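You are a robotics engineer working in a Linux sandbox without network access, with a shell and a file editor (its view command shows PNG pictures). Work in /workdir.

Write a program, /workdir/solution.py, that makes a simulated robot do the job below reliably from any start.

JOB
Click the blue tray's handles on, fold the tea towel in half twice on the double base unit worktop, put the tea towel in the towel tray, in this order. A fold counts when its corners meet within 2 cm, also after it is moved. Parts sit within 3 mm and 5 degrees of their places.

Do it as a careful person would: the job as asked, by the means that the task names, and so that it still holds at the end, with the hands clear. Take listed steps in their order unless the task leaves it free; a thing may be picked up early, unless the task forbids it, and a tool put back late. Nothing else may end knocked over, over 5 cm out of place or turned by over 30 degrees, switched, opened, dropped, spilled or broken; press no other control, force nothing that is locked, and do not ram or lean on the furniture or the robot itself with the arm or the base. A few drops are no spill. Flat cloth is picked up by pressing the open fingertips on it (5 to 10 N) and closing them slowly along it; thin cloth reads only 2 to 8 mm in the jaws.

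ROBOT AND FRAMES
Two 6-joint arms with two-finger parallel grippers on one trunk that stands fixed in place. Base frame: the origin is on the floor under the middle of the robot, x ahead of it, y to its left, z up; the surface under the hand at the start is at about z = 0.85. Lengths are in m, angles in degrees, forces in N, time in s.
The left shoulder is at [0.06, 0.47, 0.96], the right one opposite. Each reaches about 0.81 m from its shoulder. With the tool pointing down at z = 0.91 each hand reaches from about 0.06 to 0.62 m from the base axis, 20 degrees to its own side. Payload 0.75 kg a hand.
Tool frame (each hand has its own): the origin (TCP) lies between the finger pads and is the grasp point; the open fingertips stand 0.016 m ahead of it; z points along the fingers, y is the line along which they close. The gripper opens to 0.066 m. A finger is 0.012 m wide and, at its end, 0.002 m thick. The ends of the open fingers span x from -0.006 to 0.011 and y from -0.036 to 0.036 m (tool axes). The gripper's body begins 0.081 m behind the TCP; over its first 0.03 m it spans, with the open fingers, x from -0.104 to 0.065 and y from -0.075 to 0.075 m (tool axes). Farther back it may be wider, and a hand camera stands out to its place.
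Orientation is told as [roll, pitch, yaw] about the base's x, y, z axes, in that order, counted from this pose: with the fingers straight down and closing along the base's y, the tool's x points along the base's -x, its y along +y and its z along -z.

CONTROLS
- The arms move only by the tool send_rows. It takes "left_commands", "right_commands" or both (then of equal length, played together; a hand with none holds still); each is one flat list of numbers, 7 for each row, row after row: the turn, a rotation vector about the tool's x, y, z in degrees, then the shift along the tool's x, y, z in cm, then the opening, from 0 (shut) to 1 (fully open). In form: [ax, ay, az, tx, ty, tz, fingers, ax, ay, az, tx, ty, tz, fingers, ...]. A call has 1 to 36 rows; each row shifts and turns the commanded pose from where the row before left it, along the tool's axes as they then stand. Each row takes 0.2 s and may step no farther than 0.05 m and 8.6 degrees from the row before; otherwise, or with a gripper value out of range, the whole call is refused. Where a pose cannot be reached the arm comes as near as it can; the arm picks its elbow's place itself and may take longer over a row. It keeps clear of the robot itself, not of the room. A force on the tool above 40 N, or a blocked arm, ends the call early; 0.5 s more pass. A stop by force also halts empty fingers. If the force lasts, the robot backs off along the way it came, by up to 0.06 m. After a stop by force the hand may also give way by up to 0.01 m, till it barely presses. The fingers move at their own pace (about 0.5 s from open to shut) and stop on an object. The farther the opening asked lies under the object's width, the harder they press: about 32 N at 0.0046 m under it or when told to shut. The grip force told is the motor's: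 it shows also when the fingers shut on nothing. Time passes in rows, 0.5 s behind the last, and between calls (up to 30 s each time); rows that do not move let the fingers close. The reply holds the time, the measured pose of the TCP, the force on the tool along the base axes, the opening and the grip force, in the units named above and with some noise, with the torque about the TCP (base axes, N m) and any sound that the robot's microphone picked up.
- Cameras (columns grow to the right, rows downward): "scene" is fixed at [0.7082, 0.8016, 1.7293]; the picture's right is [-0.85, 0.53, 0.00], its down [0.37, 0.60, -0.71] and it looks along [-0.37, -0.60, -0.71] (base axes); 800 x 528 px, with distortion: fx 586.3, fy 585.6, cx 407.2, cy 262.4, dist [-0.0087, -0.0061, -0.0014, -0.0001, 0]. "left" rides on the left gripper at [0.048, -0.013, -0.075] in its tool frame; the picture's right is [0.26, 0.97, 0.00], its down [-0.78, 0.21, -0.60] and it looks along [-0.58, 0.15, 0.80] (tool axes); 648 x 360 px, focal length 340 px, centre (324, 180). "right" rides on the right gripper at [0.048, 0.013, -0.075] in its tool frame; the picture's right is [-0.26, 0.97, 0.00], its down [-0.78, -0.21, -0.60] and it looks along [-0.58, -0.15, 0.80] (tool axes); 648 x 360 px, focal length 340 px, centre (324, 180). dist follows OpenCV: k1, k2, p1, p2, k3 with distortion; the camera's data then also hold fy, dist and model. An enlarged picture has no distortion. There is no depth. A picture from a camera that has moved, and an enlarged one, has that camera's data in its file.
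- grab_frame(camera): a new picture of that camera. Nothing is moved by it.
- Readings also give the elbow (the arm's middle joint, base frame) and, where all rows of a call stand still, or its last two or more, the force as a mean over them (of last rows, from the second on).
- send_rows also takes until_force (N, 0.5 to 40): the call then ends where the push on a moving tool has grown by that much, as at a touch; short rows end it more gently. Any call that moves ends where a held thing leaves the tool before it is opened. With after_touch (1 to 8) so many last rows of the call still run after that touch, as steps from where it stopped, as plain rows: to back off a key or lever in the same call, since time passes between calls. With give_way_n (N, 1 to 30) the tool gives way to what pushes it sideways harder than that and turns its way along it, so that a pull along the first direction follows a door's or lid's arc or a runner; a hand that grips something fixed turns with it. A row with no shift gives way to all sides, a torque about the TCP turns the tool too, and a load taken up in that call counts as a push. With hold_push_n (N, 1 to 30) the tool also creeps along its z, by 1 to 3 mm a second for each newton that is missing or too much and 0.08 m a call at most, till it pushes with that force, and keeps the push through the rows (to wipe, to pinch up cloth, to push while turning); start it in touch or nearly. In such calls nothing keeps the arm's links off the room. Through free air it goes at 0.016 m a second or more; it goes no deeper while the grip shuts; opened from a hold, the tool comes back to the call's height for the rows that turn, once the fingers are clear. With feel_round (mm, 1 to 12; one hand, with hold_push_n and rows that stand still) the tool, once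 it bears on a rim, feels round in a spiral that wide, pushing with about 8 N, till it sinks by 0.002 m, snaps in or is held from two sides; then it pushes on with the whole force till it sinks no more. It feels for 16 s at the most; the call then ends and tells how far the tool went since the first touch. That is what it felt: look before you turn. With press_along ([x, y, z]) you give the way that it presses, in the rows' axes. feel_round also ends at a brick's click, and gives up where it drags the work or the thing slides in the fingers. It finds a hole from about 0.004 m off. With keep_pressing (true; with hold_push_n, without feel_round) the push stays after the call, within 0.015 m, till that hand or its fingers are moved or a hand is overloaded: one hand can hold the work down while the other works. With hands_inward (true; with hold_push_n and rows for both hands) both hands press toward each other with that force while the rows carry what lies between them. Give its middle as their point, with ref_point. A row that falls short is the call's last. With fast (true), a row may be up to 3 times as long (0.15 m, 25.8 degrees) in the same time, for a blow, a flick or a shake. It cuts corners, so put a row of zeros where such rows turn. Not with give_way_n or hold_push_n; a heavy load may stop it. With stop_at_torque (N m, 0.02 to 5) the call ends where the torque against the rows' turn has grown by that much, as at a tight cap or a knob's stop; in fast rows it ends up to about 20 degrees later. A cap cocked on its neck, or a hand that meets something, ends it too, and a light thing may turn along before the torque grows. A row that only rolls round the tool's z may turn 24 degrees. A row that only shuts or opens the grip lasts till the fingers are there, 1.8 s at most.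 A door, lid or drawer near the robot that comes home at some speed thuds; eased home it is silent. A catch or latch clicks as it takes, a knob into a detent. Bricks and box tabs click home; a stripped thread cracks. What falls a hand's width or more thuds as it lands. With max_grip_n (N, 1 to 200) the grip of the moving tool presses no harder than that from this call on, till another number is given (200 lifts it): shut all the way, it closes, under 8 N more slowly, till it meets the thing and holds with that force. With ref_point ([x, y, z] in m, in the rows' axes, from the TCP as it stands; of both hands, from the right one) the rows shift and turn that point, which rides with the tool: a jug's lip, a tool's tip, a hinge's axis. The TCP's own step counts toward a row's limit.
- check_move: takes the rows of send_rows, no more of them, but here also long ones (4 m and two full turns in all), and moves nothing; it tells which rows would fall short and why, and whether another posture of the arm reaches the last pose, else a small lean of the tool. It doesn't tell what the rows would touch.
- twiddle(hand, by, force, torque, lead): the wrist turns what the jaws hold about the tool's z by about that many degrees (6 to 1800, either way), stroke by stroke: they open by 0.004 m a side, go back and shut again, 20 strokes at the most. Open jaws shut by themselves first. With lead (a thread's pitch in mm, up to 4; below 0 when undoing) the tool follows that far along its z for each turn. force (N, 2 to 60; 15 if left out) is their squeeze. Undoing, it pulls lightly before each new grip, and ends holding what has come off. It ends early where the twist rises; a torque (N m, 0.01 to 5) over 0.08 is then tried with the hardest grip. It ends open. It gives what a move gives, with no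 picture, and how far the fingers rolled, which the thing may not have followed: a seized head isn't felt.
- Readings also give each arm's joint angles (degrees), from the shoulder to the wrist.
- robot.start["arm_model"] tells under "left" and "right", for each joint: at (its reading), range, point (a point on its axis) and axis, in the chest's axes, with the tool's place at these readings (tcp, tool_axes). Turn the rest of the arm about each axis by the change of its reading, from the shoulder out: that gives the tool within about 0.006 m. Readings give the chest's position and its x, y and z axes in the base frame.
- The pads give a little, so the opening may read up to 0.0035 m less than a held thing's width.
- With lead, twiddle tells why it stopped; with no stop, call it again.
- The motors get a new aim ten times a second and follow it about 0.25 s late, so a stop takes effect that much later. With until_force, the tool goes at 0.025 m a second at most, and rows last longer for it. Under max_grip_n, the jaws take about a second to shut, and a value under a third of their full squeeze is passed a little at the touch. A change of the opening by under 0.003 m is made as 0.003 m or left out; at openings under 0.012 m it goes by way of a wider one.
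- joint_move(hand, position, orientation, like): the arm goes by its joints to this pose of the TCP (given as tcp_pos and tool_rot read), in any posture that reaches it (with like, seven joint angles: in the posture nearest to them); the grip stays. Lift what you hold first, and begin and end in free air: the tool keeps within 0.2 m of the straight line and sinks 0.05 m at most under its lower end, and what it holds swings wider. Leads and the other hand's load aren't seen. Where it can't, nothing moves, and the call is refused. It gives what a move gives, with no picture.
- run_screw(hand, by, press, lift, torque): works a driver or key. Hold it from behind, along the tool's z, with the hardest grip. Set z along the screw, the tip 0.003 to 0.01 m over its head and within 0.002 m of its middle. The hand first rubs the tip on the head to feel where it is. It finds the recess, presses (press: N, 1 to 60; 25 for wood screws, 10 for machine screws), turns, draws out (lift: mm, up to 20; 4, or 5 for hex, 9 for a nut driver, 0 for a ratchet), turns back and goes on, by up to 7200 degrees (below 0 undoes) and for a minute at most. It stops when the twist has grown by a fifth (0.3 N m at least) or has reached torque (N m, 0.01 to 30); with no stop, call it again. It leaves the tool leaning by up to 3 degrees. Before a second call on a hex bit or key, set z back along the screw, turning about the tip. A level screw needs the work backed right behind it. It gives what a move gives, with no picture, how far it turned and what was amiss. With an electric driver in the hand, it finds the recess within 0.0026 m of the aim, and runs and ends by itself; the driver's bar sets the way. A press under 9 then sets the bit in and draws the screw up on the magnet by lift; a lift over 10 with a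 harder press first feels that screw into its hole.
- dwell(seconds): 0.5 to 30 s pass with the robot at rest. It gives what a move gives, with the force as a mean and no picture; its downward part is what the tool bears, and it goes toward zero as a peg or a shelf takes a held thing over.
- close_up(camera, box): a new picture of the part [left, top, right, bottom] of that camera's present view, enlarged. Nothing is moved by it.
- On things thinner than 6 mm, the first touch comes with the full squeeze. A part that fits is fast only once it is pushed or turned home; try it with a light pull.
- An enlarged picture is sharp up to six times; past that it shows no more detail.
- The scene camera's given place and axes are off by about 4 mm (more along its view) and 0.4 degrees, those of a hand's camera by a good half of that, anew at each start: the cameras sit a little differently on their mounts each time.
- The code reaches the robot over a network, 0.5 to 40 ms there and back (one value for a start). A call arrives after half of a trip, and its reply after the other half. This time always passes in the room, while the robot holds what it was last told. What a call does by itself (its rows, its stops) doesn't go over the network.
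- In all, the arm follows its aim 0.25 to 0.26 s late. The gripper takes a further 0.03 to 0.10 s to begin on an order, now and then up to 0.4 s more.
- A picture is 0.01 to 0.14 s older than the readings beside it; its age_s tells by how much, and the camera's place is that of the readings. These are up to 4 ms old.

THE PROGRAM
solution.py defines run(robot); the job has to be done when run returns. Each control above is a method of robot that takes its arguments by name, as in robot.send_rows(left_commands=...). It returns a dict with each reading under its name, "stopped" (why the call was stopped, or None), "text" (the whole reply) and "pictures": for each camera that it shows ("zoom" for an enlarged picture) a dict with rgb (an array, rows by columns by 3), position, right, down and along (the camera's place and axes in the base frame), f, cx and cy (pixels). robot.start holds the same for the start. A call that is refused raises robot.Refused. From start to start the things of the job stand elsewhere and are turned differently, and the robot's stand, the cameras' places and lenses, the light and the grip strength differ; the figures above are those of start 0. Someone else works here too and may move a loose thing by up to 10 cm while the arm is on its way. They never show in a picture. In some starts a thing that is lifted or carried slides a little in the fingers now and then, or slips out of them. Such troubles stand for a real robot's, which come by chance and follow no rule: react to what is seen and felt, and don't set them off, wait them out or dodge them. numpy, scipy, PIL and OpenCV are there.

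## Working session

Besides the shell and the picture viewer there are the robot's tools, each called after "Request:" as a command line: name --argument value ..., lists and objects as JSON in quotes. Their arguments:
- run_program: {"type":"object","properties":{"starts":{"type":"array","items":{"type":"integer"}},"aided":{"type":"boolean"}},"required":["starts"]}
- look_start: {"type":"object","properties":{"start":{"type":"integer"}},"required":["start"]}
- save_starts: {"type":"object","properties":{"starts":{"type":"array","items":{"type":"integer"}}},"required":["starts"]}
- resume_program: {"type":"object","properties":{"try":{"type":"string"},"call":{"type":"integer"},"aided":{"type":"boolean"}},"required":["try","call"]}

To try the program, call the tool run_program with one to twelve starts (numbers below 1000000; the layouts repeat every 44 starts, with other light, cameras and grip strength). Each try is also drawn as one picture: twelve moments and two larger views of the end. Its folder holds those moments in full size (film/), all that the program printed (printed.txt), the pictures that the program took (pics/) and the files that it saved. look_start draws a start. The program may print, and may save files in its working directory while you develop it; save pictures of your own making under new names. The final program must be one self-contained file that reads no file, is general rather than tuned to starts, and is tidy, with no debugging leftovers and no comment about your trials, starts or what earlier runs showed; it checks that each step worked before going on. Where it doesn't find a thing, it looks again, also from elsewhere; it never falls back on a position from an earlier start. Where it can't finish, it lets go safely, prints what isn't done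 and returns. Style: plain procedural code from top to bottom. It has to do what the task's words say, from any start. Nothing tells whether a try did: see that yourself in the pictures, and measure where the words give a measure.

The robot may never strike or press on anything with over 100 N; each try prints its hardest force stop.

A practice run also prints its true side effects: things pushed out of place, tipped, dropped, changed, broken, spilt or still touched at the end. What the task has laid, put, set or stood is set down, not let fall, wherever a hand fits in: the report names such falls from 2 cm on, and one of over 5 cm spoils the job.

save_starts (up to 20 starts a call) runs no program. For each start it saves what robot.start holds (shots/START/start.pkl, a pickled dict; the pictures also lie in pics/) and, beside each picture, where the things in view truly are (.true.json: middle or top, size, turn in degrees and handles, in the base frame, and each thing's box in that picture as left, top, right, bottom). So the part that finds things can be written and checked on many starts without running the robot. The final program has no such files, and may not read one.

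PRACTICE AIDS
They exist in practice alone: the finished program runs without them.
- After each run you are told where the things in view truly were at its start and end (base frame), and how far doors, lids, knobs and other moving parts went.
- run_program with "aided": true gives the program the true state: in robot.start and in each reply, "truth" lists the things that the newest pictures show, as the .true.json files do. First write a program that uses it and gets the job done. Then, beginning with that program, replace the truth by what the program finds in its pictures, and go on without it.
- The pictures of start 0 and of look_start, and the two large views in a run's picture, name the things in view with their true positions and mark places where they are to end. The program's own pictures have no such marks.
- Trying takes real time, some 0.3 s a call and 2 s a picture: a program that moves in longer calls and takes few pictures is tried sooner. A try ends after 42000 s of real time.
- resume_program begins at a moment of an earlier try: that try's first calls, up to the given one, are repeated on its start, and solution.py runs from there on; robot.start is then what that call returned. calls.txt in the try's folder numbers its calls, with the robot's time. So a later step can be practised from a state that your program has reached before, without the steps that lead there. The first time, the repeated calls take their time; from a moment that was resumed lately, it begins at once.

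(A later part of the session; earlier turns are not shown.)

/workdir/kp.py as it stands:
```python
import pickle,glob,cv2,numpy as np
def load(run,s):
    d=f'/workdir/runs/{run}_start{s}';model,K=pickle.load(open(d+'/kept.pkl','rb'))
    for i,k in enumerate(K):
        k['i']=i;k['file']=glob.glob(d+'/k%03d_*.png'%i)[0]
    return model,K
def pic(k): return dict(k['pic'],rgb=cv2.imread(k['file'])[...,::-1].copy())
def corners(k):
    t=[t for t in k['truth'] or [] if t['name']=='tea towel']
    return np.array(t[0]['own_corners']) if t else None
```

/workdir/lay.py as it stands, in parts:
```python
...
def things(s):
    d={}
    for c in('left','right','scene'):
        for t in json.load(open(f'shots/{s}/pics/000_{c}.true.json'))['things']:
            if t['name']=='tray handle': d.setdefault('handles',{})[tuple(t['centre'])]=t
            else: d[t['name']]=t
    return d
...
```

View /workdir/start0/pics/000_scene.png

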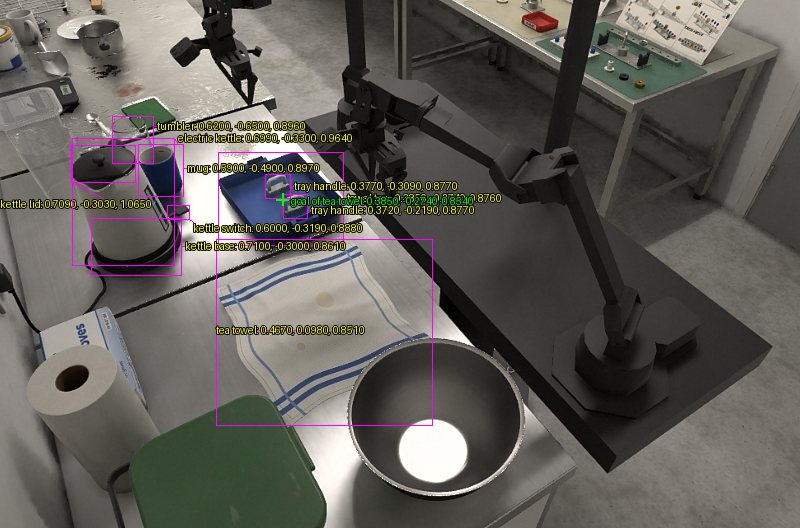

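```bash
cd /workdir; ls runs | tail -30; ls runs/018_start0 runs/018_start0/pics | head -80; cat lay.py; python3 -c "
import lay,json
T=lay.things(0)
for k in ['towel tray','handles','tea towel']: print(k, json.dumps(T[k])[:1500])
"; cat mont.py
```

```text
018_start0
018_start132
018_start179
018_start241
018_start4
018_start58
019_start0
019_start102
019_start135
019_start205
019_start239
019_start290
019_start341
019_start51
020_start0
020_start102
020_start135
020_start205
020_start239
020_start290
020_start341
020_start51
021_start0
021_start102
021_start135
021_start205
021_start239
021_start290
021_start341
021_start51
runs/018_start0:
calls.txt
film
film.png
k000.png
k001.png
k002.png
k003.png
k004.png
k005.png
k006.png
k007.png
k008.png
k009.png
k010.png
k011.png
k012.png
k013.png
k014.png
k015.png
k016.png
k017.png
k018.png
k019.png
k020.png
k021.png
k022.png
k023.png
k024.png
k025.png
k026.png
k027.png
k028.png
k029.png
k030.png
k031.png
k032.png
k033.png
k034.png
k035.png
k036.png
kept.pkl
log.txt
pics
printed.txt
solution.py

runs/018_start0/pics:
000_left.json
000_left.png
000_right.json
000_right.png
000_scene.json
000_scene.png
002_zoom.json
002_zoom.png
003_zoom.json
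003_zoom.png
004_zoom.json
004_zoom.png
005_zoom.json
005_zoom.png
006_zoom.json
006_zoom.png
007_zoom.json
007_zoom.png
009_left.json
009_left.png
014_left.json
014_left.png
016_left.json
016_left.png
021_left.json
021_left.png
023_left.json
023_left.png
025_left.json
025_left.png
028_left.json
028_left.png
import json,numpy as np,glob
def things(s):
    d={}
    for c in('left','right','scene'):
        for t in json.load(open(f'shots/{s}/pics/000_{c}.true.json'))['things']:
            if t['name']=='tray handle': d.setdefault('handles',{})[tuple(t['centre'])]=t
            else: d[t['name']]=t
    return d
if __name__=='__main__':
  for s in range(44):
    d=things(s);c=np.array(d['tea towel']['own_corners'])[:,:2];w=d['double base unit worktop']['top'];tr=d['towel tray']
    b=np.array([w[0]-0.168,w[1]+0.205])
    print(s,'wt',w[:2],'NL',c[0],'NR',c[1],'FR',c[2],'rFR %.2f'%np.linalg.norm(c[2]-[0.06,-0.47]),'edge %.3f %.3f'%(c[:2,0].min()-w[0]+0.34,c[1:3,1].min()-w[1]+0.346),'bowl',np.round(d['steel mixing bowl']['centre'][:2]-b,2) if 'steel mixing bowl' in d else '-','tray',tr['centre'][:2],tr['yaw'])
towel tray {"name": "towel tray", "centre": [0.385, -0.274, 0.876], "size": [0.276, 0.21, 0.052], "yaw": -87.0, "tilt": 0, "foot_top_z": [0.85, 0.902], "box": [218, 152, 343, 245]}
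import sys
from PIL import Image, ImageDraw
def mont(files,out,cols=3,w=648):
    ims=[Image.open(f).convert('RGB') for f in files]
    ims=[im.resize((w,int(im.height*w/im.width)),Image.LANCZOS) for im in ims]
    h=max(i.height for i in ims)
    M=Image.new('RGB',(cols*w,h*((len(ims)+cols-1)//cols)))
    for i,im in enumerate(ims):
        ImageDraw.Draw(im).text((3,3),'/'.join(files[i].split('/')[-3:]),fill=(255,255,0))
        M.paste(im,((i%cols)*w,(i//cols)*h))
    M.save(out,quality=90)
if __name__=='__main__':
    mont(sys.argv[4:],sys.argv[1],int(sys.argv[2]),int(sys.argv[3]))Traceback (most recent call last):
  File "<string>", line 4, in <module>
    for k in ['towel tray','handles','tea towel']: print(k, json.dumps(T[k])[:1500])
                                                            ~~~~~~~~~~^^^^^^
    return _default_encoder.encode(obj)
           ~~~~~~~~~~~~~~~~~~~~~~~^^^^^
    chunks = self.iterencode(o, _one_shot=True)
    return _iterencode(o, 0)
TypeError: keys must be str, int, float, bool or None, not tuple
```

```bash
cd /workdir; python3 - <<'E'
import pickle,glob
for s in [0,4,58,132,179,241]:
    d=pickle.load(open(f'runs/018_start{s}/kept.pkl','rb'))
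    K=d[1] if isinstance(d,tuple) else d
    print(s,[(i,k['tag'],k['cam']) for i,k in enumerate(K)] if s==0 else len(K))
    if s==0: print(K[0].keys())
import lay
T=lay.things(0)
for h in T['handles'].values(): print(h)
E
sed -n 1,200p runs/018_start0/solution.py | grep -n -i "tray" | head; grep -n -i "tray" runs/018_start0/solution.py | head -20; ls runs | cut -c1-3 | uniq | tr '\n' ' '
```

```text
0 [(0, 'all', 'zoom'), (1, 'corner0', 'zoom'), (2, 'corner1', 'zoom'), (3, 'corner2', 'zoom'), (4, 'corner3', 'zoom'), (5, 'tray', 'zoom'), (6, 'down', 'left'), (7, 'side', 'left'), (8, 'scoop', 'left'), (9, 'scooplow', 'left'), (10, 'scoop20', 'left'), (11, 'top', 'left'), (12, 'land', 'left'), (13, 'landlow', 'left'), (14, 'land2', 'left'), (15, 'scoop2', 'left'), (16, 'scoop', 'left'), (17, 'slide', 'left'), (18, 'yaw0', 'left'), (19, 'high', 'left'), (20, 'down', 'right'), (21, 'side', 'right'), (22, 'scoop', 'right'), (23, 'scooplow', 'right'), (24, 'scoop20', 'right'), (25, 'top', 'right'), (26, 'land', 'right'), (27, 'landlow', 'right'), (28, 'land2', 'right'), (29, 'scoop2', 'right'), (30, 'scoop', 'right'), (31, 'slide', 'right'), (32, 'yaw0', 'right'), (33, 'high', 'right'), (34, 'tray90', 'right'), (35, 'tray45', 'right'), (36, 'tray0', 'right')]
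dict_keys(['tag', 'cam', 'pic', 'truth', 'state'])
4 37
58 37
132 37
179 37
241 37
{'name': 'tray handle', 'centre': [0.372, -0.219, 0.877], 'size': [0.02, 0.053, 0.047], 'yaw': -91.0, 'tilt': 0, 'foot_top_z': [0.854, 0.9], 'box': [283, 194, 307, 218]}
{'name': 'tray handle', 'centre': [0.377, -0.309, 0.877], 'size': [0.02, 0.053, 0.047], 'yaw': -83.0, 'tilt': 0, 'foot_top_z': [0.854, 0.9], 'box': [265, 174, 290, 198]}
239:    tray = np.array(truth('towel tray')[0]['centre'])
243:    snap(robot, 'tray', tray, 200)
265:        move(robot, {'right': reaching('right', flat(tray) + 0.13 * UP + 0.05 * way(yaw), lean(yaw, 0))}); shot(robot, 'tray%d' % yaw, 'right')
004 005 006 007 008 009 010 011 012 013 014 015 016 017 018 019 020 021 
```

```bash
cd /workdir; python3 mont.py v/m.jpg 4 480 runs/018_start0/k005.png runs/018_start0/k034.png runs/018_start0/k035.png runs/018_start0/k036.png runs/018_start58/k005.png runs/018_start58/k034.png runs/018_start58/k035.png runs/018_start58/k036.png runs/018_start179/k005.png runs/018_start179/k034.png runs/018_start179/k035.png runs/018_start179/k036.png; python3 lay.py | awk '{print $1, $(NF-3), $(NF-2), $(NF-1), $NF}' | column -c 200
```

```text
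bash: column: command not found
```

View /workdir/v/m.jpg

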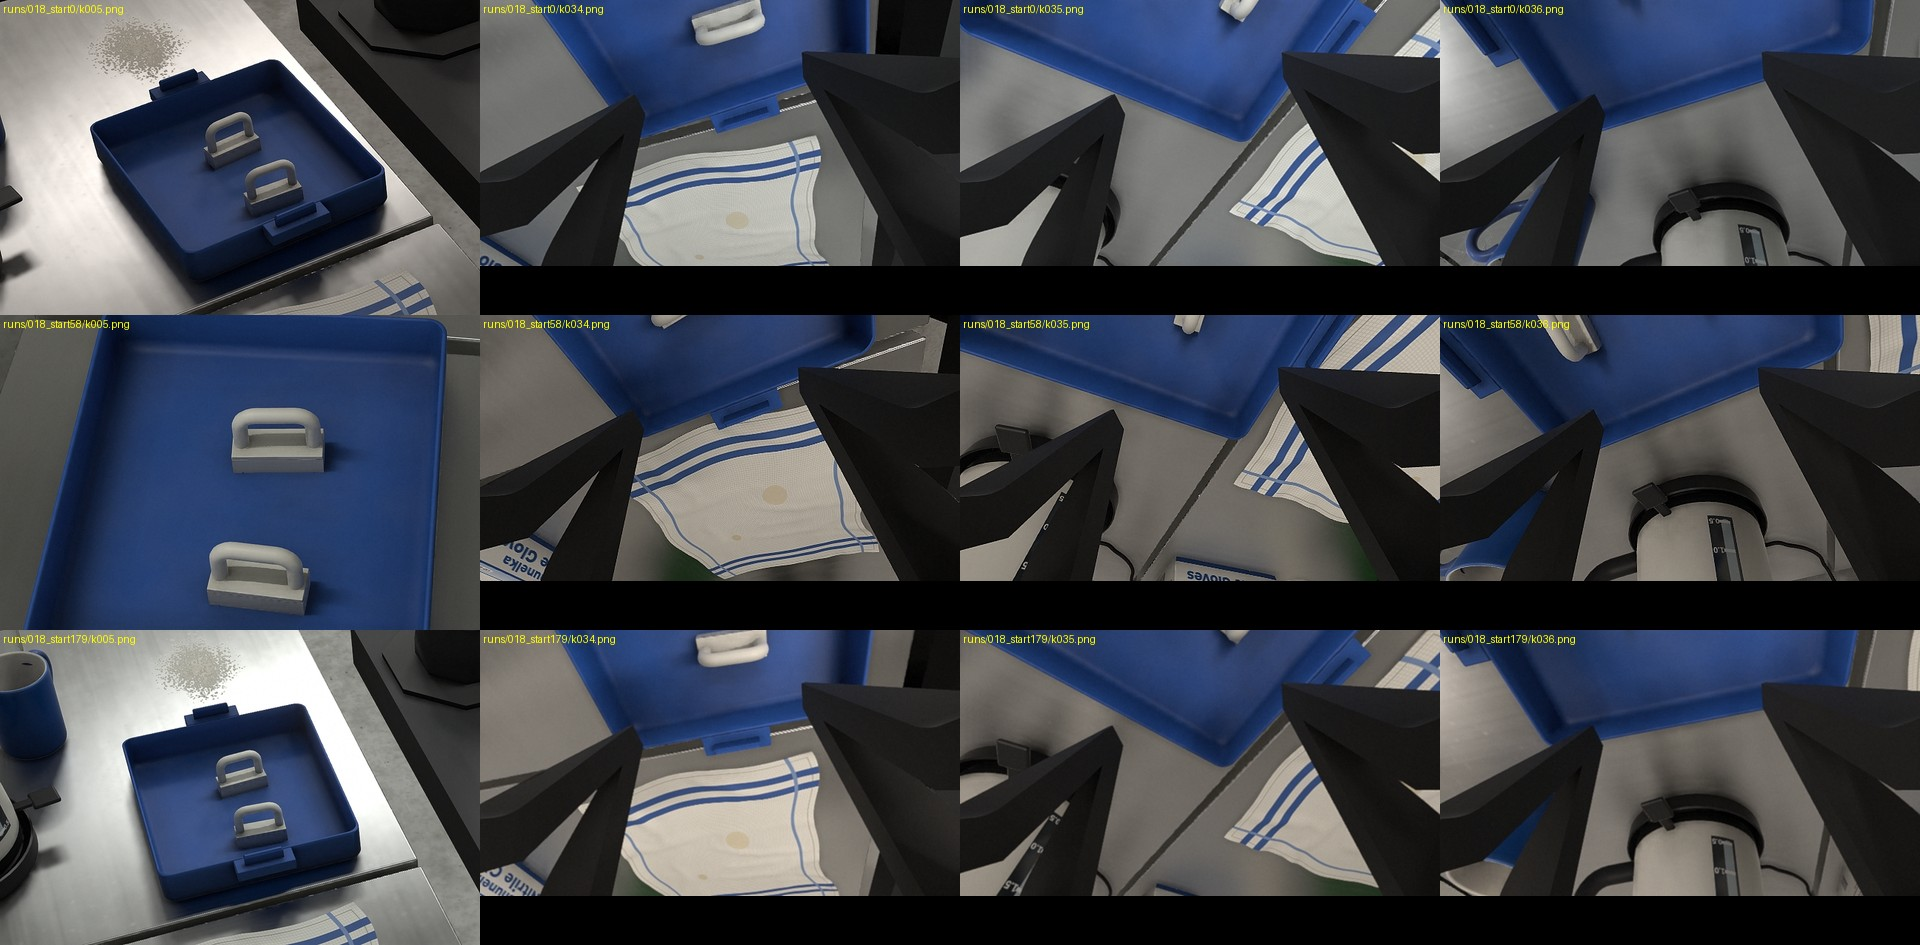

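```bash
cd /workdir; cat exph.py; for d in runs/0{04,05,06,07,08,09}_start*; do grep -l -i "handle" $d/solution.py; done; python3 lay.py | awk '{printf "%s %s %s %s | ", $1, $(NF-2), $(NF-1), $NF}'
```

```text
def unit(v):
    v = v * [1, 1, 0]
    return v / np.linalg.norm(v)


def flat(p): return np.r_[p[:2], TOP]


def heading(v): return np.degrees(np.arctan2(v[1], v[0]))


def way(degrees): return turn(UP, degrees)[:, 0]


def park(robot):
    move(robot, {'left': at_tip([0.25, 0.28, 1.08], lean(-40, 0)), 'right': at_tip([0.28, -0.22, 1.05], lean(40, 0))})


def level(robot, spots):
    hands = list(spots)
    move(robot, {h: (*at_tip(P + 0.04 * UP, rolled(R, 5)), 1.) for h, (P, R) in spots.items()}, {h: at_tip(P + 0.028 * UP, rolled(R, 5)) for h, (P, R) in spots.items()}, {h: at_tip(P + 0.016 * UP, rolled(R, 5)) for h, (P, R) in spots.items()})
    lag = {h: (aim[h][0] - pose(h)[0]) for h in hands}
    z, rl = {h: [] for h in hands}, {h: [] for h in hands}
    for a in (5, -5):
        move(robot, {h: pressed(h, *at_tip(P + 0.004 * UP + lag[h], rolled(R, a)), 4) for h, (P, R) in spots.items()}, step=0.012)
        for h in hands:
            z[h].append(tip(h)[2]); rl[h].append(pose(h)[1][2, 1])
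    out = {}
    for h, (P, R) in spots.items():
        s = (rl[h][0] + rl[h][1]) / 2 - (z[h][0] - z[h][1]) / (2 * 0.034)
        z0 = z[h][0] - 0.034 * (rl[h][0] - s)
        out[h] = np.degrees(s), z0
        log('LEVEL', h, 'roll %.2f z0 %.4f' % out[h])
    move(robot, {h: (at_tip(tip(h) + 0.03 * UP, R)[0], R) for h, (P, R) in spots.items()})
    return out


def pinch(robot, spots, lev, width, inward, force=7):
    g = width / JAW; hands = list(spots)
    T = {h: (np.r_[P[:2], lev[h][1]], rolled(R, lev[h][0])) for h, (P, R) in spots.items()}
    move(robot, {h: at_tip(P + 0.035 * UP, R) for h, (P, R) in T.items()}, {h: (*at_tip(P + 0.034 * UP, R), g) for h, (P, R) in T.items()}, {h: at_tip(P + 0.022 * UP, R) for h, (P, R) in T.items()}, {h: at_tip(P + 0.010 * UP, R) for h, (P, R) in T.items()})
    lag = {h: (aim[h][0] - pose(h)[0], aim[h][1] @ pose(h)[1].T) for h in hands}
    move(robot, {h: pressed(h, at_tip(P, R)[0] + lag[h][0], lag[h][1] @ R, force) for h, (P, R) in T.items()}, step=0.012)
    show('press', hands)
    at = {h: tip(h) for h in hands}
    for h in hands: robot.grab_frame(camera=h)
    play(robot, {h: [(aim[h][0] + inward[h] * s, aim[h][1], x) for s, x in ((0.3, g), (0.65, 0.), (1, 0.), (1, 0.), (1, 0.))] for h in hands}, max_grip_n=20)
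    show('shut', hands)
    return T, at


def best_line(c):
    g, e = flat(c[0] + c[3]) - flat(c[1] + c[2]), flat(c[2] + c[3]) - flat(c[0] + c[1])
    k = np.cross(g, UP)[:2]
    t = np.r_[np.linalg.eigh(np.outer(k, k) + np.outer(e[:2], e[:2]))[1][:, 0], 0]
    return t * np.sign(t @ g)
runs/005_start0/solution.py
runs/006_start0/solution.py
0 [0.385, -0.274] -87.0 | 1 [0.4, -0.301] -88.0 | 2 [0.377, -0.305] -98.0 | 3 [0.404, -0.266] -91.0 | 4 [0.375, -0.277] -91.0 | 5 [0.381, -0.292] -91.0 | 6 [0.394, -0.27] -87.0 | 7 [0.45, -0.37] -90.0 | 8 [0.384, -0.27] -99.0 | 9 [0.384, -0.285] -86.0 | 10 [0.419, -0.266] -91.0 | 11 [0.437, -0.336] -83.0 | 12 [0.386, -0.29] -87.0 | 13 [0.452, -0.347] -88.0 | 14 [0.42, -0.204] 93.0 | 15 [0.39, -0.334] -96.0 | 16 [0.389, -0.317] 98.0 | 17 [0.399, -0.309] -87.0 | 18 [0.392, -0.287] -85.0 | 19 [0.451, -0.293] -89.0 | 20 [0.388, -0.293] -95.0 | 21 [0.382, -0.345] -93.0 | 22 [0.398, -0.34] -90.0 | 23 [0.369, -0.27] 172.0 | 24 [0.382, -0.271] -89.0 | 25 [0.397, -0.262] -179.0 | 26 [0.402, -0.327] -88.0 | 27 [0.437, -0.371] -84.0 | 28 [0.382, -0.298] -90.0 | 29 [0.378, -0.387] -92.0 | 30 [0.382, -0.266] -92.0 | 31 [0.385, -0.328] -90.0 | 32 [0.472, -0.364] -89.0 | 33 [0.447, -0.378] -93.0 | 34 [0.388, -0.286] -88.0 | 35 [0.434, -0.261] 0.0 | 36 [0.403, -0.295] -92.0 | 37 [0.376, -0.268] -89.0 | 38 [0.381, -0.295] -91.0 | 39 [0.422, -0.287] 171.0 | 40 [0.429, -0.411] -89.0 | 41 [0.429, -0.327] 82.0 | 42 [0.388, -0.36] -92.0 | 43 [0.434, -0.355] -92.0 | 
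```

```bash
cd /workdir; ls runs/006_start0/pics | grep png | tr '\n' ' '; grep -n -A28 "def run" runs/006_start0/solution.py | head -70
```

```text
000_left.png 000_right.png 000_scene.png 003_right.png 006_right.png 007_zoom.png 009_right.png 010_zoom.png 012_right.png 013_zoom.png 016_right.png 017_zoom.png 020_right.png 021_zoom.png 024_right.png 027_right.png 029_right.png 031_right.png 035_scene.png 036_zoom.png 038_left.png 039_zoom.png 61:def run(robot):
62-    init(robot); st=robot.start
63-    c=np.array(truth(st,'towel tray')[0]['centre'])
64-    move('left',[0.3,0.3,1.15],[0,0,0])
65-    def look(p,rpy,P=None,w=200):
66-        move('right',p,rpy)
67-        pic=robot.grab_frame(camera='right')['pictures']['right']
68-        if P is not None: zoom_at('right',pic,P,w)
69-    tg=c+[0.0067,-0.128,0.02]
70-    look([c[0]-0.03,c[1],1.1],[0,15,0])
71-    look([c[0]+0.01,c[1]-0.128,0.94],[0,0,0],tg,260)
72-    look([c[0]-0.02,c[1]-0.128,0.94],[0,30,0],tg,260)
73-    look([c[0]-0.05,c[1]-0.128,0.93],[0,-25,0],tg,200)
74-    look([c[0]+0.01,c[1]-0.18,0.93],[0,-25,90],tg,260)
75-    look([c[0]+0.01,c[1]-0.08,0.94],[0,-10,-90],tg,260)
76-    move('right',[c[0]-0.01,c[1]-0.035,0.96],[0,0,0])
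77-    h=np.array(truth(st,'tray handle')[1]['centre'])
78-    look([h[0],h[1],0.94],[0,0,7])
79-    look([h[0],h[1],0.88],[0,0,7])
80-    r=move('right',[h[0],h[1],0.88],[0,0,7],0)
81-    robot.grab_frame(camera='right')
82-    move('right',[h[0],h[1],0.93],[0,0,7],0)
83-    robot.grab_frame(camera='right')
84-    move('right',[h[0],h[1],1.1],[0,0,7],0)
85-    r=move('right',[0.42,-0.1,1.2],[0,-110,70],0)
86-    pic=robot.grab_frame(camera='scene')['pictures']['scene']
87-    zoom_at('scene',pic,r['right_tcp_pos'],100)
88-    r2=move('left',[0.38,0.0,1.22],[0,-60,-60],1)
89-    pic=robot.grab_frame(camera='left')['pictures']['left']
```

```bash
cd /workdir; P=runs/006_start0/pics; python3 mont.py v/m.jpg 3 600 $P/006_right.png $P/007_zoom.png $P/009_right.png $P/024_right.png $P/029_right.png $P/031_right.png $P/036_zoom.png $P/039_zoom.png $P/021_zoom.png
```

```text
(no output)
```

View /workdir/v/m.jpg

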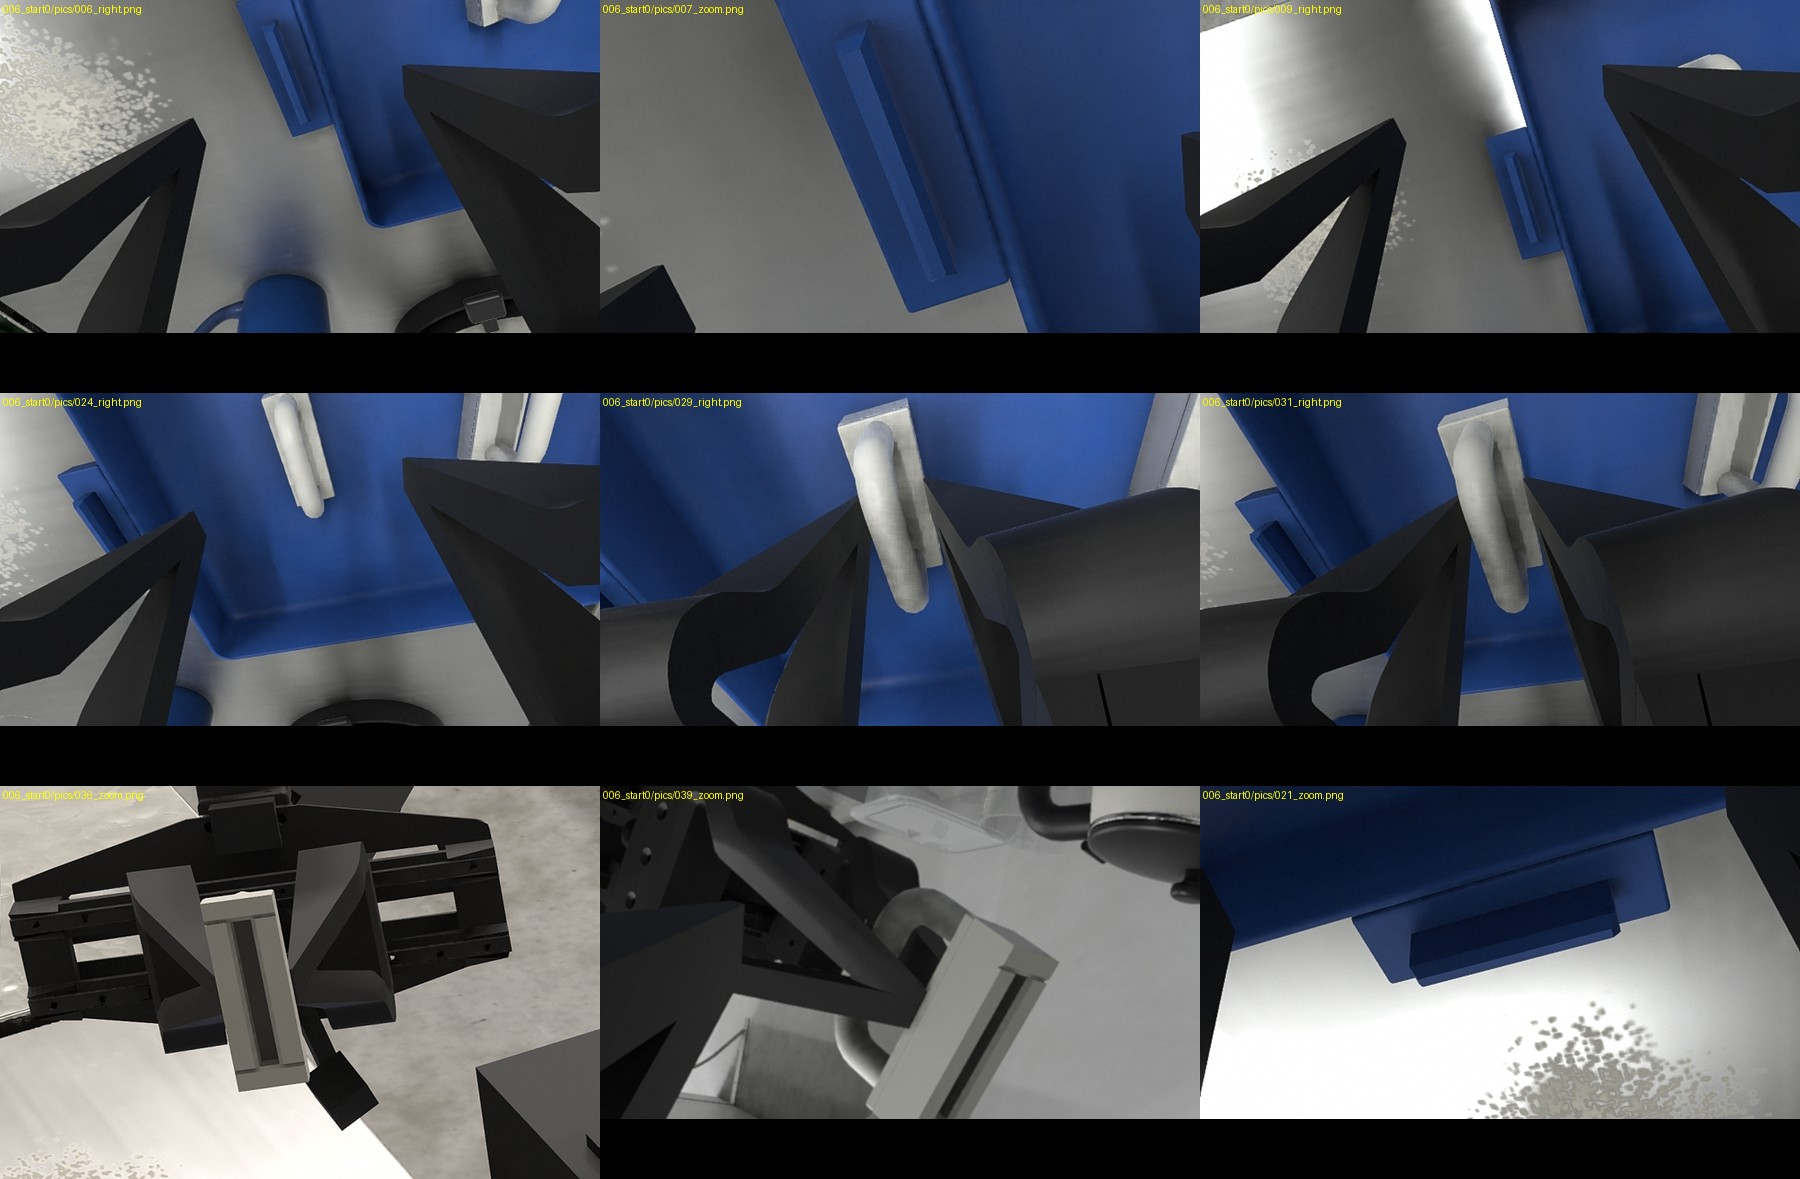

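```bash
cd /workdir; cat t_edge.py; cat tmpl3.py | head -60; for s in 0 51 102 135 205 239 290 341; do echo == $s; grep -E "SLID|TAB1|shut|TURNED|TAB2|STOP" runs/021_start$s/log.txt | cut -c1-210; done
```

```text
import sys,numpy as np,cv2,kp,lay
import solution as S
fs=[]
for s in sys.argv[2:]:
    model,K=kp.load(sys.argv[1],s);w=lay.things(int(s)%44)['double base unit worktop']['top']
    for k in K:
        if k['tag']=='take1':
            p=kp.pic(k);im=cv2.resize(np.clip((p['rgb'][...,::-1]/255.)**0.6*255,0,255).astype(np.uint8),None,fx=1.4,fy=1.4);e=w[0]-0.34+k['offset'][0]
            for d,col in((0,(0,0,255)),(-0.01,(0,255,0)),(-0.02,(255,0,0))):
                P=np.array([[e+d,y,0.85] for y in np.arange(-0.4,0.5,0.006)])
                for q,u in zip(P,S.project(p,P,k['camera'])):
                    if (q-k['camera'][0])@k['camera'][1][:,2]>0.02: cv2.circle(im,tuple(np.int32(np.round((u+.5)*1.4))),1,col,-1)
            fs.append('v/e%s_%s.png'%(s,k['cam']));cv2.imwrite(fs[-1],im)
import os;os.system('python3 mont.py v/m.jpg 2 900 '+' '.join(fs))
from kp import *
from scipy.interpolate import CubicSpline
from scipy.optimize import least_squares
from scipy.ndimage import map_coordinates, gaussian_filter
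np.set_printoptions(precision=1,suppress=True,linewidth=200)
ids=[4,1,2]; init={4:[3,1.7,1.3],1:[2,-5,0],5:[7,-2,0],2:[7,8,0]}
IM={}
for i in ids:
    im=cv2.imread('v/t%d.png'%i)[...,::-1].astype(float)
    IM[i]=gaussian_filter((im[...,2]-im[...,0])/(im[...,2]+im[...,0]+30),1),gaussian_filter(im.mean(2),1)
topx=lambda p:np.stack([(200-p[...,0])*2,(210-p[...,1])*2])
N=11; S=np.linspace(0,1,N)
C=np.array([[-150.2,190],[-150,-173.5],[150,-190],[150.2,173.6]])
def cloth(u,v,E):
    near,far,left,right=[CubicSpline(S,e) for e in E]
    u,v=np.broadcast_arrays(u,v)
    P=((1-u)*(1-v))[...,None]*C[0]+(u*(1-v))[...,None]*C[1]+(u*v)[...,None]*C[2]+((1-u)*v)[...,None]*C[3]
    return P+np.stack([(1-v)*near(u)+v*far(u),(1-u)*left(v)+u*right(v)],-1)
def unpack(x):
    E=np.zeros((4,N));n=4*(N-2);E[:,1:-1]=x[:n].reshape(4,-1);return E,x[n:n+6],x[n+6:].reshape(-1,6)
def tf(P,r):
    c,s=np.cos(r[2]/300),np.sin(r[2]/300)
    return (P@np.array([[1+r[3]/300,r[5]/300],[r[5]/300,1+r[4]/300]])@np.array([[c,s],[-s,c]]))+r[:2]
E0=np.array([[0,1,15.4,18.9,12.1,12.9,7,-5.8,0],[0,10.5,11.5,17.9,23.2,11.5,2.4,3.9,0],[0,-9.8,-13.6,-11.7,-11.5,-16.5,-19.1,-12.6,0],[0,3.6,3.5,-4.8,-12.1,-9.8,-2,1.6,0]])
x=np.r_[np.array([CubicSpline(np.linspace(0,1,9),e)(S[1:-1]) for e in E0]).ravel(),[31.6,53.5,310.5,332.3,27.9,274],np.concatenate([np.r_[init[i],0,0,0] for i in ids])]
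t=np.linspace(0.01,0.99,60); te=np.r_[0.005,0.01,0.015,0.02,0.03,0.04,t[3:-3],0.96,0.97,0.98,0.985,0.99,0.995]
def lines(x):
    E,r,_=unpack(x);L=[]
    for a in r[:4]:L.append((cloth(a/363,t,E),(0,1),11))
    for a in r[4:]:L.append((cloth(np.r_[0.01,0.02,0.04,0.05,0.118,0.18+0.64*t,0.885,0.95,0.96,0.98,0.99],a/301,E),(1,0),4.5))
    e=np.r_[0.005,0.01,0.015,0.02,0.03,0.045,0.118,0.18+0.64*t,0.887,0.955,0.97,0.98,0.985,0.99,0.995]
    L+=[(cloth(0,te,E),(0,1),0),(cloth(1,te,E),(0,-1),0),(cloth(e,0,E),(-1,0),0),(cloth(e,1,E),(1,0),0)]
    return [(P,np.array(n),w) for P,n,w in L]
for it in range(9):
    T={};d=np.arange(-7,7.01,0.1)*(1.2 if it<4 else .4)
    for i,r in zip(ids,unpack(x)[2]):
      B,G=IM[i]
      for j,(P,n,w) in enumerate(lines(x)):
        Q=tf(P,r)[:,None]+d[:,None]*n
        f=lambda I,o:map_coordinates(I,topx(Q+o*n),order=1)
        if w: s=f(B,-w/2+.7)-f(B,-w/2-.7)+f(B,w/2-.7)-f(B,w/2+.7)
        else: s=(f(G,-.7)-f(G,.7))/100
        T[i,j]=Q[np.arange(len(P)),s.argmax(1)],(s.max(1)>0.12)*(i!=2 or w>0)
    def res(x):
        L=lines(x);R=unpack(x)[2]
        return np.concatenate([(tf(P,r)-T[i,j][0])@n*T[i,j][1] for i,r in zip(ids,R) for j,(P,n,w) in enumerate(L)]+[R[:,3:].ravel()*0.3,R[:,3:].mean(0)*5])
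    x=least_squares(res,x,loss='soft_l1',f_scale=0.5).x
    print(it,np.std(res(x)),np.median(np.abs(res(x))))
E,r,R=unpack(x);print(np.round(E).astype(int).tolist(),r,R)
out=cv2.imread('v/t4.png');out=cv2.resize(out,None,fx=1.5,fy=1.5)
for P,n,w in lines(x):
    for o in ((-w/2,w/2) if w else (0,)):
        for p in topx(tf(P,R[0])+o*n).T: cv2.circle(out,(int(p[1]*1.5),int(p[0]*1.5)),1,(0,0,255),-1)
print((topx(tf(C,R[0])).T[:,::-1]*1.5))
== 0
48.7 SLID 0.99 [16, 16] true [16, 16] z [-3, -2]
61.6    shut l err [0, 1, 0] F [0, 0, 2] w 0.0018 r err [2, -2, 2] F [0, -1, 1] w 0.0016 
61.6 TAB1 left expected [-29, 15] true (x y z tool) [14, 2, -13]
61.6 TAB1 right expected [-28, -13] true (x y z tool) [5, 0, -19]
95.2 TURNED 0.73 0.81 off [[11, -7, 0], [5, -7, 0]] true over [5, 17] z [1, -8] pairs [11, 7, 1] [12, 19, 9]
109.3 TURNED 0.73 0.82 off [[-2, 7, 0], [2, 7, 0]] true over [17, 22] z [-3, -22] pairs [11, 6, 1] [5, 18, 19]
122.9    shut l err [0, 0, 1] F [0, -1, 0] w 0.0014 r err [3, -2, 5] F [1, 0, 1] w 0.0025 
122.9 TAB2 expected [-31, -11, -19] [-44, -19, -19] true (tool) [[-5, -1, -17], [22, 1, -16]]
== 51
43.2 SLID 1.0 [17, 15] true [17, 16] z [-4, -2]
56.0    shut l err [1, 1, 1] F [0, 2, 1] w 0.0018 r err [3, -1, 2] F [1, -1, 2] w 0.0018 
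56.0 TAB1 left expected [-31, 14] true (x y z tool) [17, 1, -10]
56.0 TAB1 right expected [-29, -13] true (x y z tool) [1, 0, -18]
87.2 TURNED 0.73 0.79 off [[10, -13, 0], [1, -14, 0]] true over [5, 20] z [1, -9] pairs [13, 12, 1] [15, 17, 10]
101.1 TURNED 0.72 0.82 off [[1, 1, 0], [-1, 1, 0]] true over [14, 22] z [-2, -21] pairs [14, 11, 1] [8, 17, 19]
114.4    shut l err [2, -1, 5] F [1, 0, 2] w 0.0000 r err [2, -2, 3] F [0, -2, 1] w 0.0027 
114.4 TAB2 expected [-26, -11, -19] [-41, -17, -19] true (tool) [[-6, -1, -16], [16, 2, -17]]
== 102
48.4 SLID 0.93 [18, 11] true [17, 15] z [-4, -1]
61.8 SLID 0.93 [17, 20] true [15, 18] z [-3, -12]
74.6    shut l err [1, 0, -1] F [0, 0, 1] w 0.0018 r err [1, 0, 2] F [0, 2, 1] w 0.0018 
74.6 TAB1 left expected [-29, 14] true (x y z tool) [19, 0, -8]
74.6 TAB1 right expected [-32, -15] true (x y z tool) [0, 0, -24]
108.2 TURNED 0.66 0.76 off [[6, -7, 0], [-2, -8, 0]] true over [10, 18] z [1, -17] pairs [15, 16, 1] [8, 19, 18]
121.9 TURNED 0.64 0.76 off [[1, 2, 0], [3, 3, 0]] true over [15, 19] z [0, -23] pairs [16, 15, 1] [4, 18, 23]
135.4    shut l err [1, 0, 1] F [1, -1, 3] w 0.0021 r err [3, -1, 3] F [-1, -2, 1] w 0.0021 
135.4 TAB2 expected [-27, -12, -17] [-42, -22, -17] true (tool) [[-2, 1, -11], [3, 3, -34]]
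== 135
46.0 SLID 0.98 [24, 15] true [20, 14] z [-4, 1]
59.0 SLID 0.98 [21, 14] true [20, 14] z [-4, 0]
71.9    shut l err [0, 1, -2] F [0, 2, 1] w 0.0016 r err [3, -1, 3] F [1, 0, 2] w 0.0014 
71.9 TAB1 left expected [-33, 14] true (x y z tool) [14, 3, -14]
71.9 TAB1 right expected [-27, -13] true (x y z tool) [4, 2, -3]
104.0 TURNED 0.62 0.7 off [[4, -7, 0], [-1, -7, 0]] true over [8, 19] z [4, -11] pairs [9, 10, 1] [11, 28, 15]
110.5    STOP left hand out of reach, approached as far as the arm can: row 2 (row 2: the arm would meet the robot's body; short by 0.005 m and 0.0 degrees)
117.7    shut l err [2, 2, 2] F [2, 0, 2] w 0.0000 r err [4, -1, 4] F [0, 0, 2] w 0.0022 
117.7 TAB2 expected [-23, -12, -18] [-38, -38, -18] true (tool) [[0, 1, -7], [17, 4, -35]]
== 205
47.5 SLID 1.0 [18, 16] true [18, 16] z [-4, -2]
60.4    shut l err [0, 1, 0] F [0, 0, 0] w 0.0017 r err [3, -3, 0] F [0, 0, 0] w 0.0017 
60.4 TAB1 left expected [-28, 14] true (x y z tool) [17, -1, -12]
60.4 TAB1 right expected [-31, -11] true (x y z tool) [3, -1, -17]
92.2 TURNED 0.72 0.78 off [[0, -11, 0], [-6, -11, 0]] true over [9, 21] z [1, -12] pairs [11, 10, 1] [12, 22, 13]
105.5 TURNED 0.71 0.78 off [[0, -1, 0], [3, 0, 0]] true over [9, 21] z [1, -11] pairs [12, 10, 1] [12, 21, 12]
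119.0    shut l err [2, 0, 2] F [0, 1, 1] w 0.0000 r err [3, -1, 3] F [2, 0, 2] w 0.0023 
119.0 TAB2 expected [-25, -12, -17] [-38, -34, -17] true (tool) [[-3, 0, -9], [8, 0, -31]]
== 239
49.2 SLID 0.98 [17, 15] true [17, 16] z [-4, -2]
62.1    shut l err [2, 1, 1] F [1, 0, 1] w 0.0016 r err [1, -1, 3] F [0, -1, 1] w 0.0019 
62.1 TAB1 left expected [-29, 14] true (x y z tool) [19, 0, -10]
62.1 TAB1 right expected [-28, -13] true (x y z tool) [4, 1, -19]
96.1 TURNED 0.76 0.9 off [[9, -6, 0], [5, -7, 0]] true over [8, 19] z [1, -13] pairs [14, 3, 0] [11, 9, 14]
110.2 TURNED 0.77 0.9 off [[-1, 5, 0], [2, 5, 0]] true over [17, 21] z [-3, -24] pairs [14, 3, 0] [4, 8, 21]
123.5    shut l err [2, 0, 4] F [1, 0, 0] w 0.0000 r err [3, -1, 3] F [1, 1, 1] w 0.0026 
123.5 TAB2 expected [-28, -12, -20] [-43, -15, -20] true (tool) [[-7, 1, -22], [15, 4, -14]]
== 290
47.5 SLID 0.92 [15, 18] true [14, 17] z [-2, -10]
60.1    shut l err [0, 2, -1] F [2, 0, 1] w 0.0017 r err [2, -3, 0] F [0, 0, 0] w 0.0015 
60.1 TAB1 left expected [-26, 13] true (x y z tool) [16, 0, -12]
60.1 TAB1 right expected [-33, -12] true (x y z tool) [-4, -1, -24]
90.8 TURNED 0.69 0.79 off [[4, -6, 0], [2, -6, 0]] true over [9, 18] z [3, -14] pairs [11, 5, 0] [9, 19, 17]
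97.3    STOP right hand out of reach, approached as far as the arm can: row 2 (row 2: the arm would meet the robot's body; short by 0.004 m and 0.0 degrees)
104.3    shut l err [2, 1, 2] F [0, -1, 0] w 0.0015 r err [3, -2, 1] F [1, 1, 2] w 0.0022 
104.3 TAB2 expected [-26, -11, -17] [-39, -28, -17] true (tool) [[-6, -2, -10], [5, 0, -31]]
== 341
48.5 SLID 1.0 [21, 21] true [16, 17] z [-4, -4]
61.6    shut l err [2, 0, 2] F [-2, 1, 1] w 0.0015 r err [2, -4, 1] F [0, 0, 1] w 0.0015 
61.6 TAB1 left expected [-34, 15] true (x y z tool) [16, 3, -14]
61.6 TAB1 right expected [-30, -11] true (x y z tool) [2, 1, -19]
94.2 TURNED 0.78 0.86 off [[1, -8, 0], [-1, -9, 0]] true over [10, 20] z [0, -10] pairs [10, 3, 0] [10, 17, 10]
107.7    shut l err [2, -1, 5] F [0, -2, 2] w 0.0000 r err [3, -3, 2] F [0, -1, 0] w 0.0023 
107.7 TAB2 expected [-23, -10, -16] [-34, -24, -16] true (tool) [[-4, 1, -14], [7, 3, -31]]
```

```bash
cd /workdir; for s in 0 51 102 135 205 239 290 341; do echo == $s; grep -E "RES" runs/021_start$s/log.txt | cut -c1-220; done; python3 mont.py v/m.jpg 4 480 $(for s in 0 51 102 135 205 239 290 341; do ls runs/021_start$s/k*_fold2_z.png; done)
```

```text
== 0
78.0 RES1 left miss [-7, 7, 0] landing [-4, -1] at open [17, 2, -26] hand [1, -1, 7] low moved [0, 0] [6, -1]
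78.0 RES1 right miss [-19, 14, 1] landing [-3, 1] at open [20, -14, -28] hand [-2, 0, 7] low moved [0, 0] [5, -1]
142.4 RES2 max 46 [[21, 1, -6], [-6, 9, -1], [-21, -5, 12], [8, -6, -7]] miss [-28, 5, 12]
142.4 RES2 landing [-18, -3] at open [[16, -11, -21], [21, -8, 0]] hand [-3, 0, -13] low moved [[1, 1], [1, 1]] [[6, -4], [4, -4]]
== 51
71.5 RES1 left miss [-12, 11, 1] landing [-14, 1] at open [9, 1, -18] hand [0, 0, 11] low moved [-1, 0] [0, -1]
71.5 RES1 right miss [-17, 17, 1] landing [-4, 5] at open [19, -11, -27] hand [0, 0, 9] low moved [1, 0] [4, 0]
133.1 RES2 max 43 [[19, 6, -5], [-6, 10, 1], [-19, -9, 9], [4, -7, -6]] miss [-24, 1, 11]
133.1 RES2 landing [-10, 7] at open [[18, -3, -22], [24, -9, -8]] hand [-1, 2, -6] low moved [[12, 7], [13, 6]] [[4, 1], [3, 0]]
== 102
90.8 RES1 left miss [-15, 11, 1] landing [-17, 2] at open [3, 0, -10] hand [0, 0, 5] low moved [-1, 0] [0, 1]
90.8 RES1 right miss [-18, 18, 3] landing [-4, 2] at open [22, -12, -23] hand [-1, 2, 5] low moved [2, 0] [5, 0]
158.6 RES2 max 33 [[18, 7, -3], [-14, 12, 0], [-7, -10, 8], [2, -8, -4]] miss [-20, 2, 8]
158.6 RES2 landing [-7, -6] at open [[14, -4, -10], [22, -5, -13]] hand [-3, 2, -11] low moved [[2, 2], [3, 1]] [[11, -6], [9, -5]]
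== 135
87.5 RES1 left miss [-10, 8, 0] landing [-11, -3] at open [15, 3, -27] hand [0, 1, 11] low moved [2, 0] [2, 0]
87.5 RES1 right miss [-28, 17, 4] landing [-19, 5] at open [4, -2, -8] hand [0, 0, 9] low moved [-2, 0] [0, 0]
140.9 RES2 max 32 [[13, 2, -5], [-11, 18, 5], [-6, -12, 5], [4, -8, -6]] miss [-17, 6, 11]
140.9 RES2 landing [-10, 6] at open [[9, -2, -8], [12, -1, -15]] hand [0, 0, -8] low moved [[2, 2], [2, 1]] [[4, 1], [4, 1]]
== 205
75.6 RES1 left miss [-10, 9, 1] landing [8, 0] at open [27, 1, -22] hand [-2, -2, 8] low moved [0, 0] [20, -1]
75.6 RES1 right miss [-21, 17, 1] landing [-11, 3] at open [13, -10, -25] hand [-1, 2, 7] low moved [0, 0] [0, -1]
142.0 RES2 max 43 [[12, -6, -4], [-9, 25, 4], [-2, -2, 6], [0, -16, -4]] miss [-12, 23, 9]
142.0 RES2 landing [-3, 13] at open [[11, -1, -12], [22, -5, -24]] hand [-2, 2, -10] low moved [[1, 1], [2, 2]] [[6, 1], [5, 0]]
== 239
79.5 RES1 left miss [-2, 10, 0] landing [-6, 2] at open [19, 2, -28] hand [1, -2, 10] low moved [0, 0] [0, 0]
79.5 RES1 right miss [-9, 17, 2] landing [2, 3] at open [27, -12, -27] hand [0, 1, 10] low moved [0, 0] [1, -1]
143.2 RES2 max 43 [[20, 1, -5], [-1, 8, 8], [-22, -6, 2], [5, -4, -5]] miss [-24, 3, 10]
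143.2 RES2 landing [-9, 6] at open [[27, -3, -24], [12, -2, -10]] hand [-1, 1, -6] low moved [[11, 7], [11, 5]] [[7, 1], [6, 0]]
== 290
75.0 RES1 left miss [-5, 9, 0] landing [0, 1] at open [17, 3, -28] hand [0, -1, 9] low moved [0, 0] [8, -1]
75.0 RES1 right miss [-18, 16, 5] landing [-10, 2] at open [19, -13, -25] hand [-1, 2, 4] low moved [0, 0] [-1, -1]
122.2 RES2 max 34 [[17, 3, -3], [-15, 11, 1], [-9, -11, 4], [7, -4, -3]] miss [-24, 1, 6]
122.2 RES2 landing [-12, -2] at open [[11, -3, -14], [14, -2, -20]] hand [0, 2, -11] low moved [[0, 0], [1, 0]] [[10, 1], [9, 1]]
== 341
76.9 RES1 left miss [-4, 9, 0] landing [-6, -1] at open [25, 4, -30] hand [0, -1, 8] low moved [-1, 0] [0, -1]
76.9 RES1 right miss [-16, 14, 1] landing [-4, 1] at open [20, -12, -29] hand [0, 0, 11] low moved [1, 1] [3, -2]
131.0 RES2 max 22 [[8, 0, -5], [-4, 13, 5], [0, -9, 6], [-3, -3, -5]] miss [-4, 4, 10]
131.0 RES2 landing [3, 7] at open [[17, 0, -17], [26, -3, -28]] hand [1, 2, -5] low moved [[4, 3], [4, 3]] [[6, 2], [5, 1]]
```

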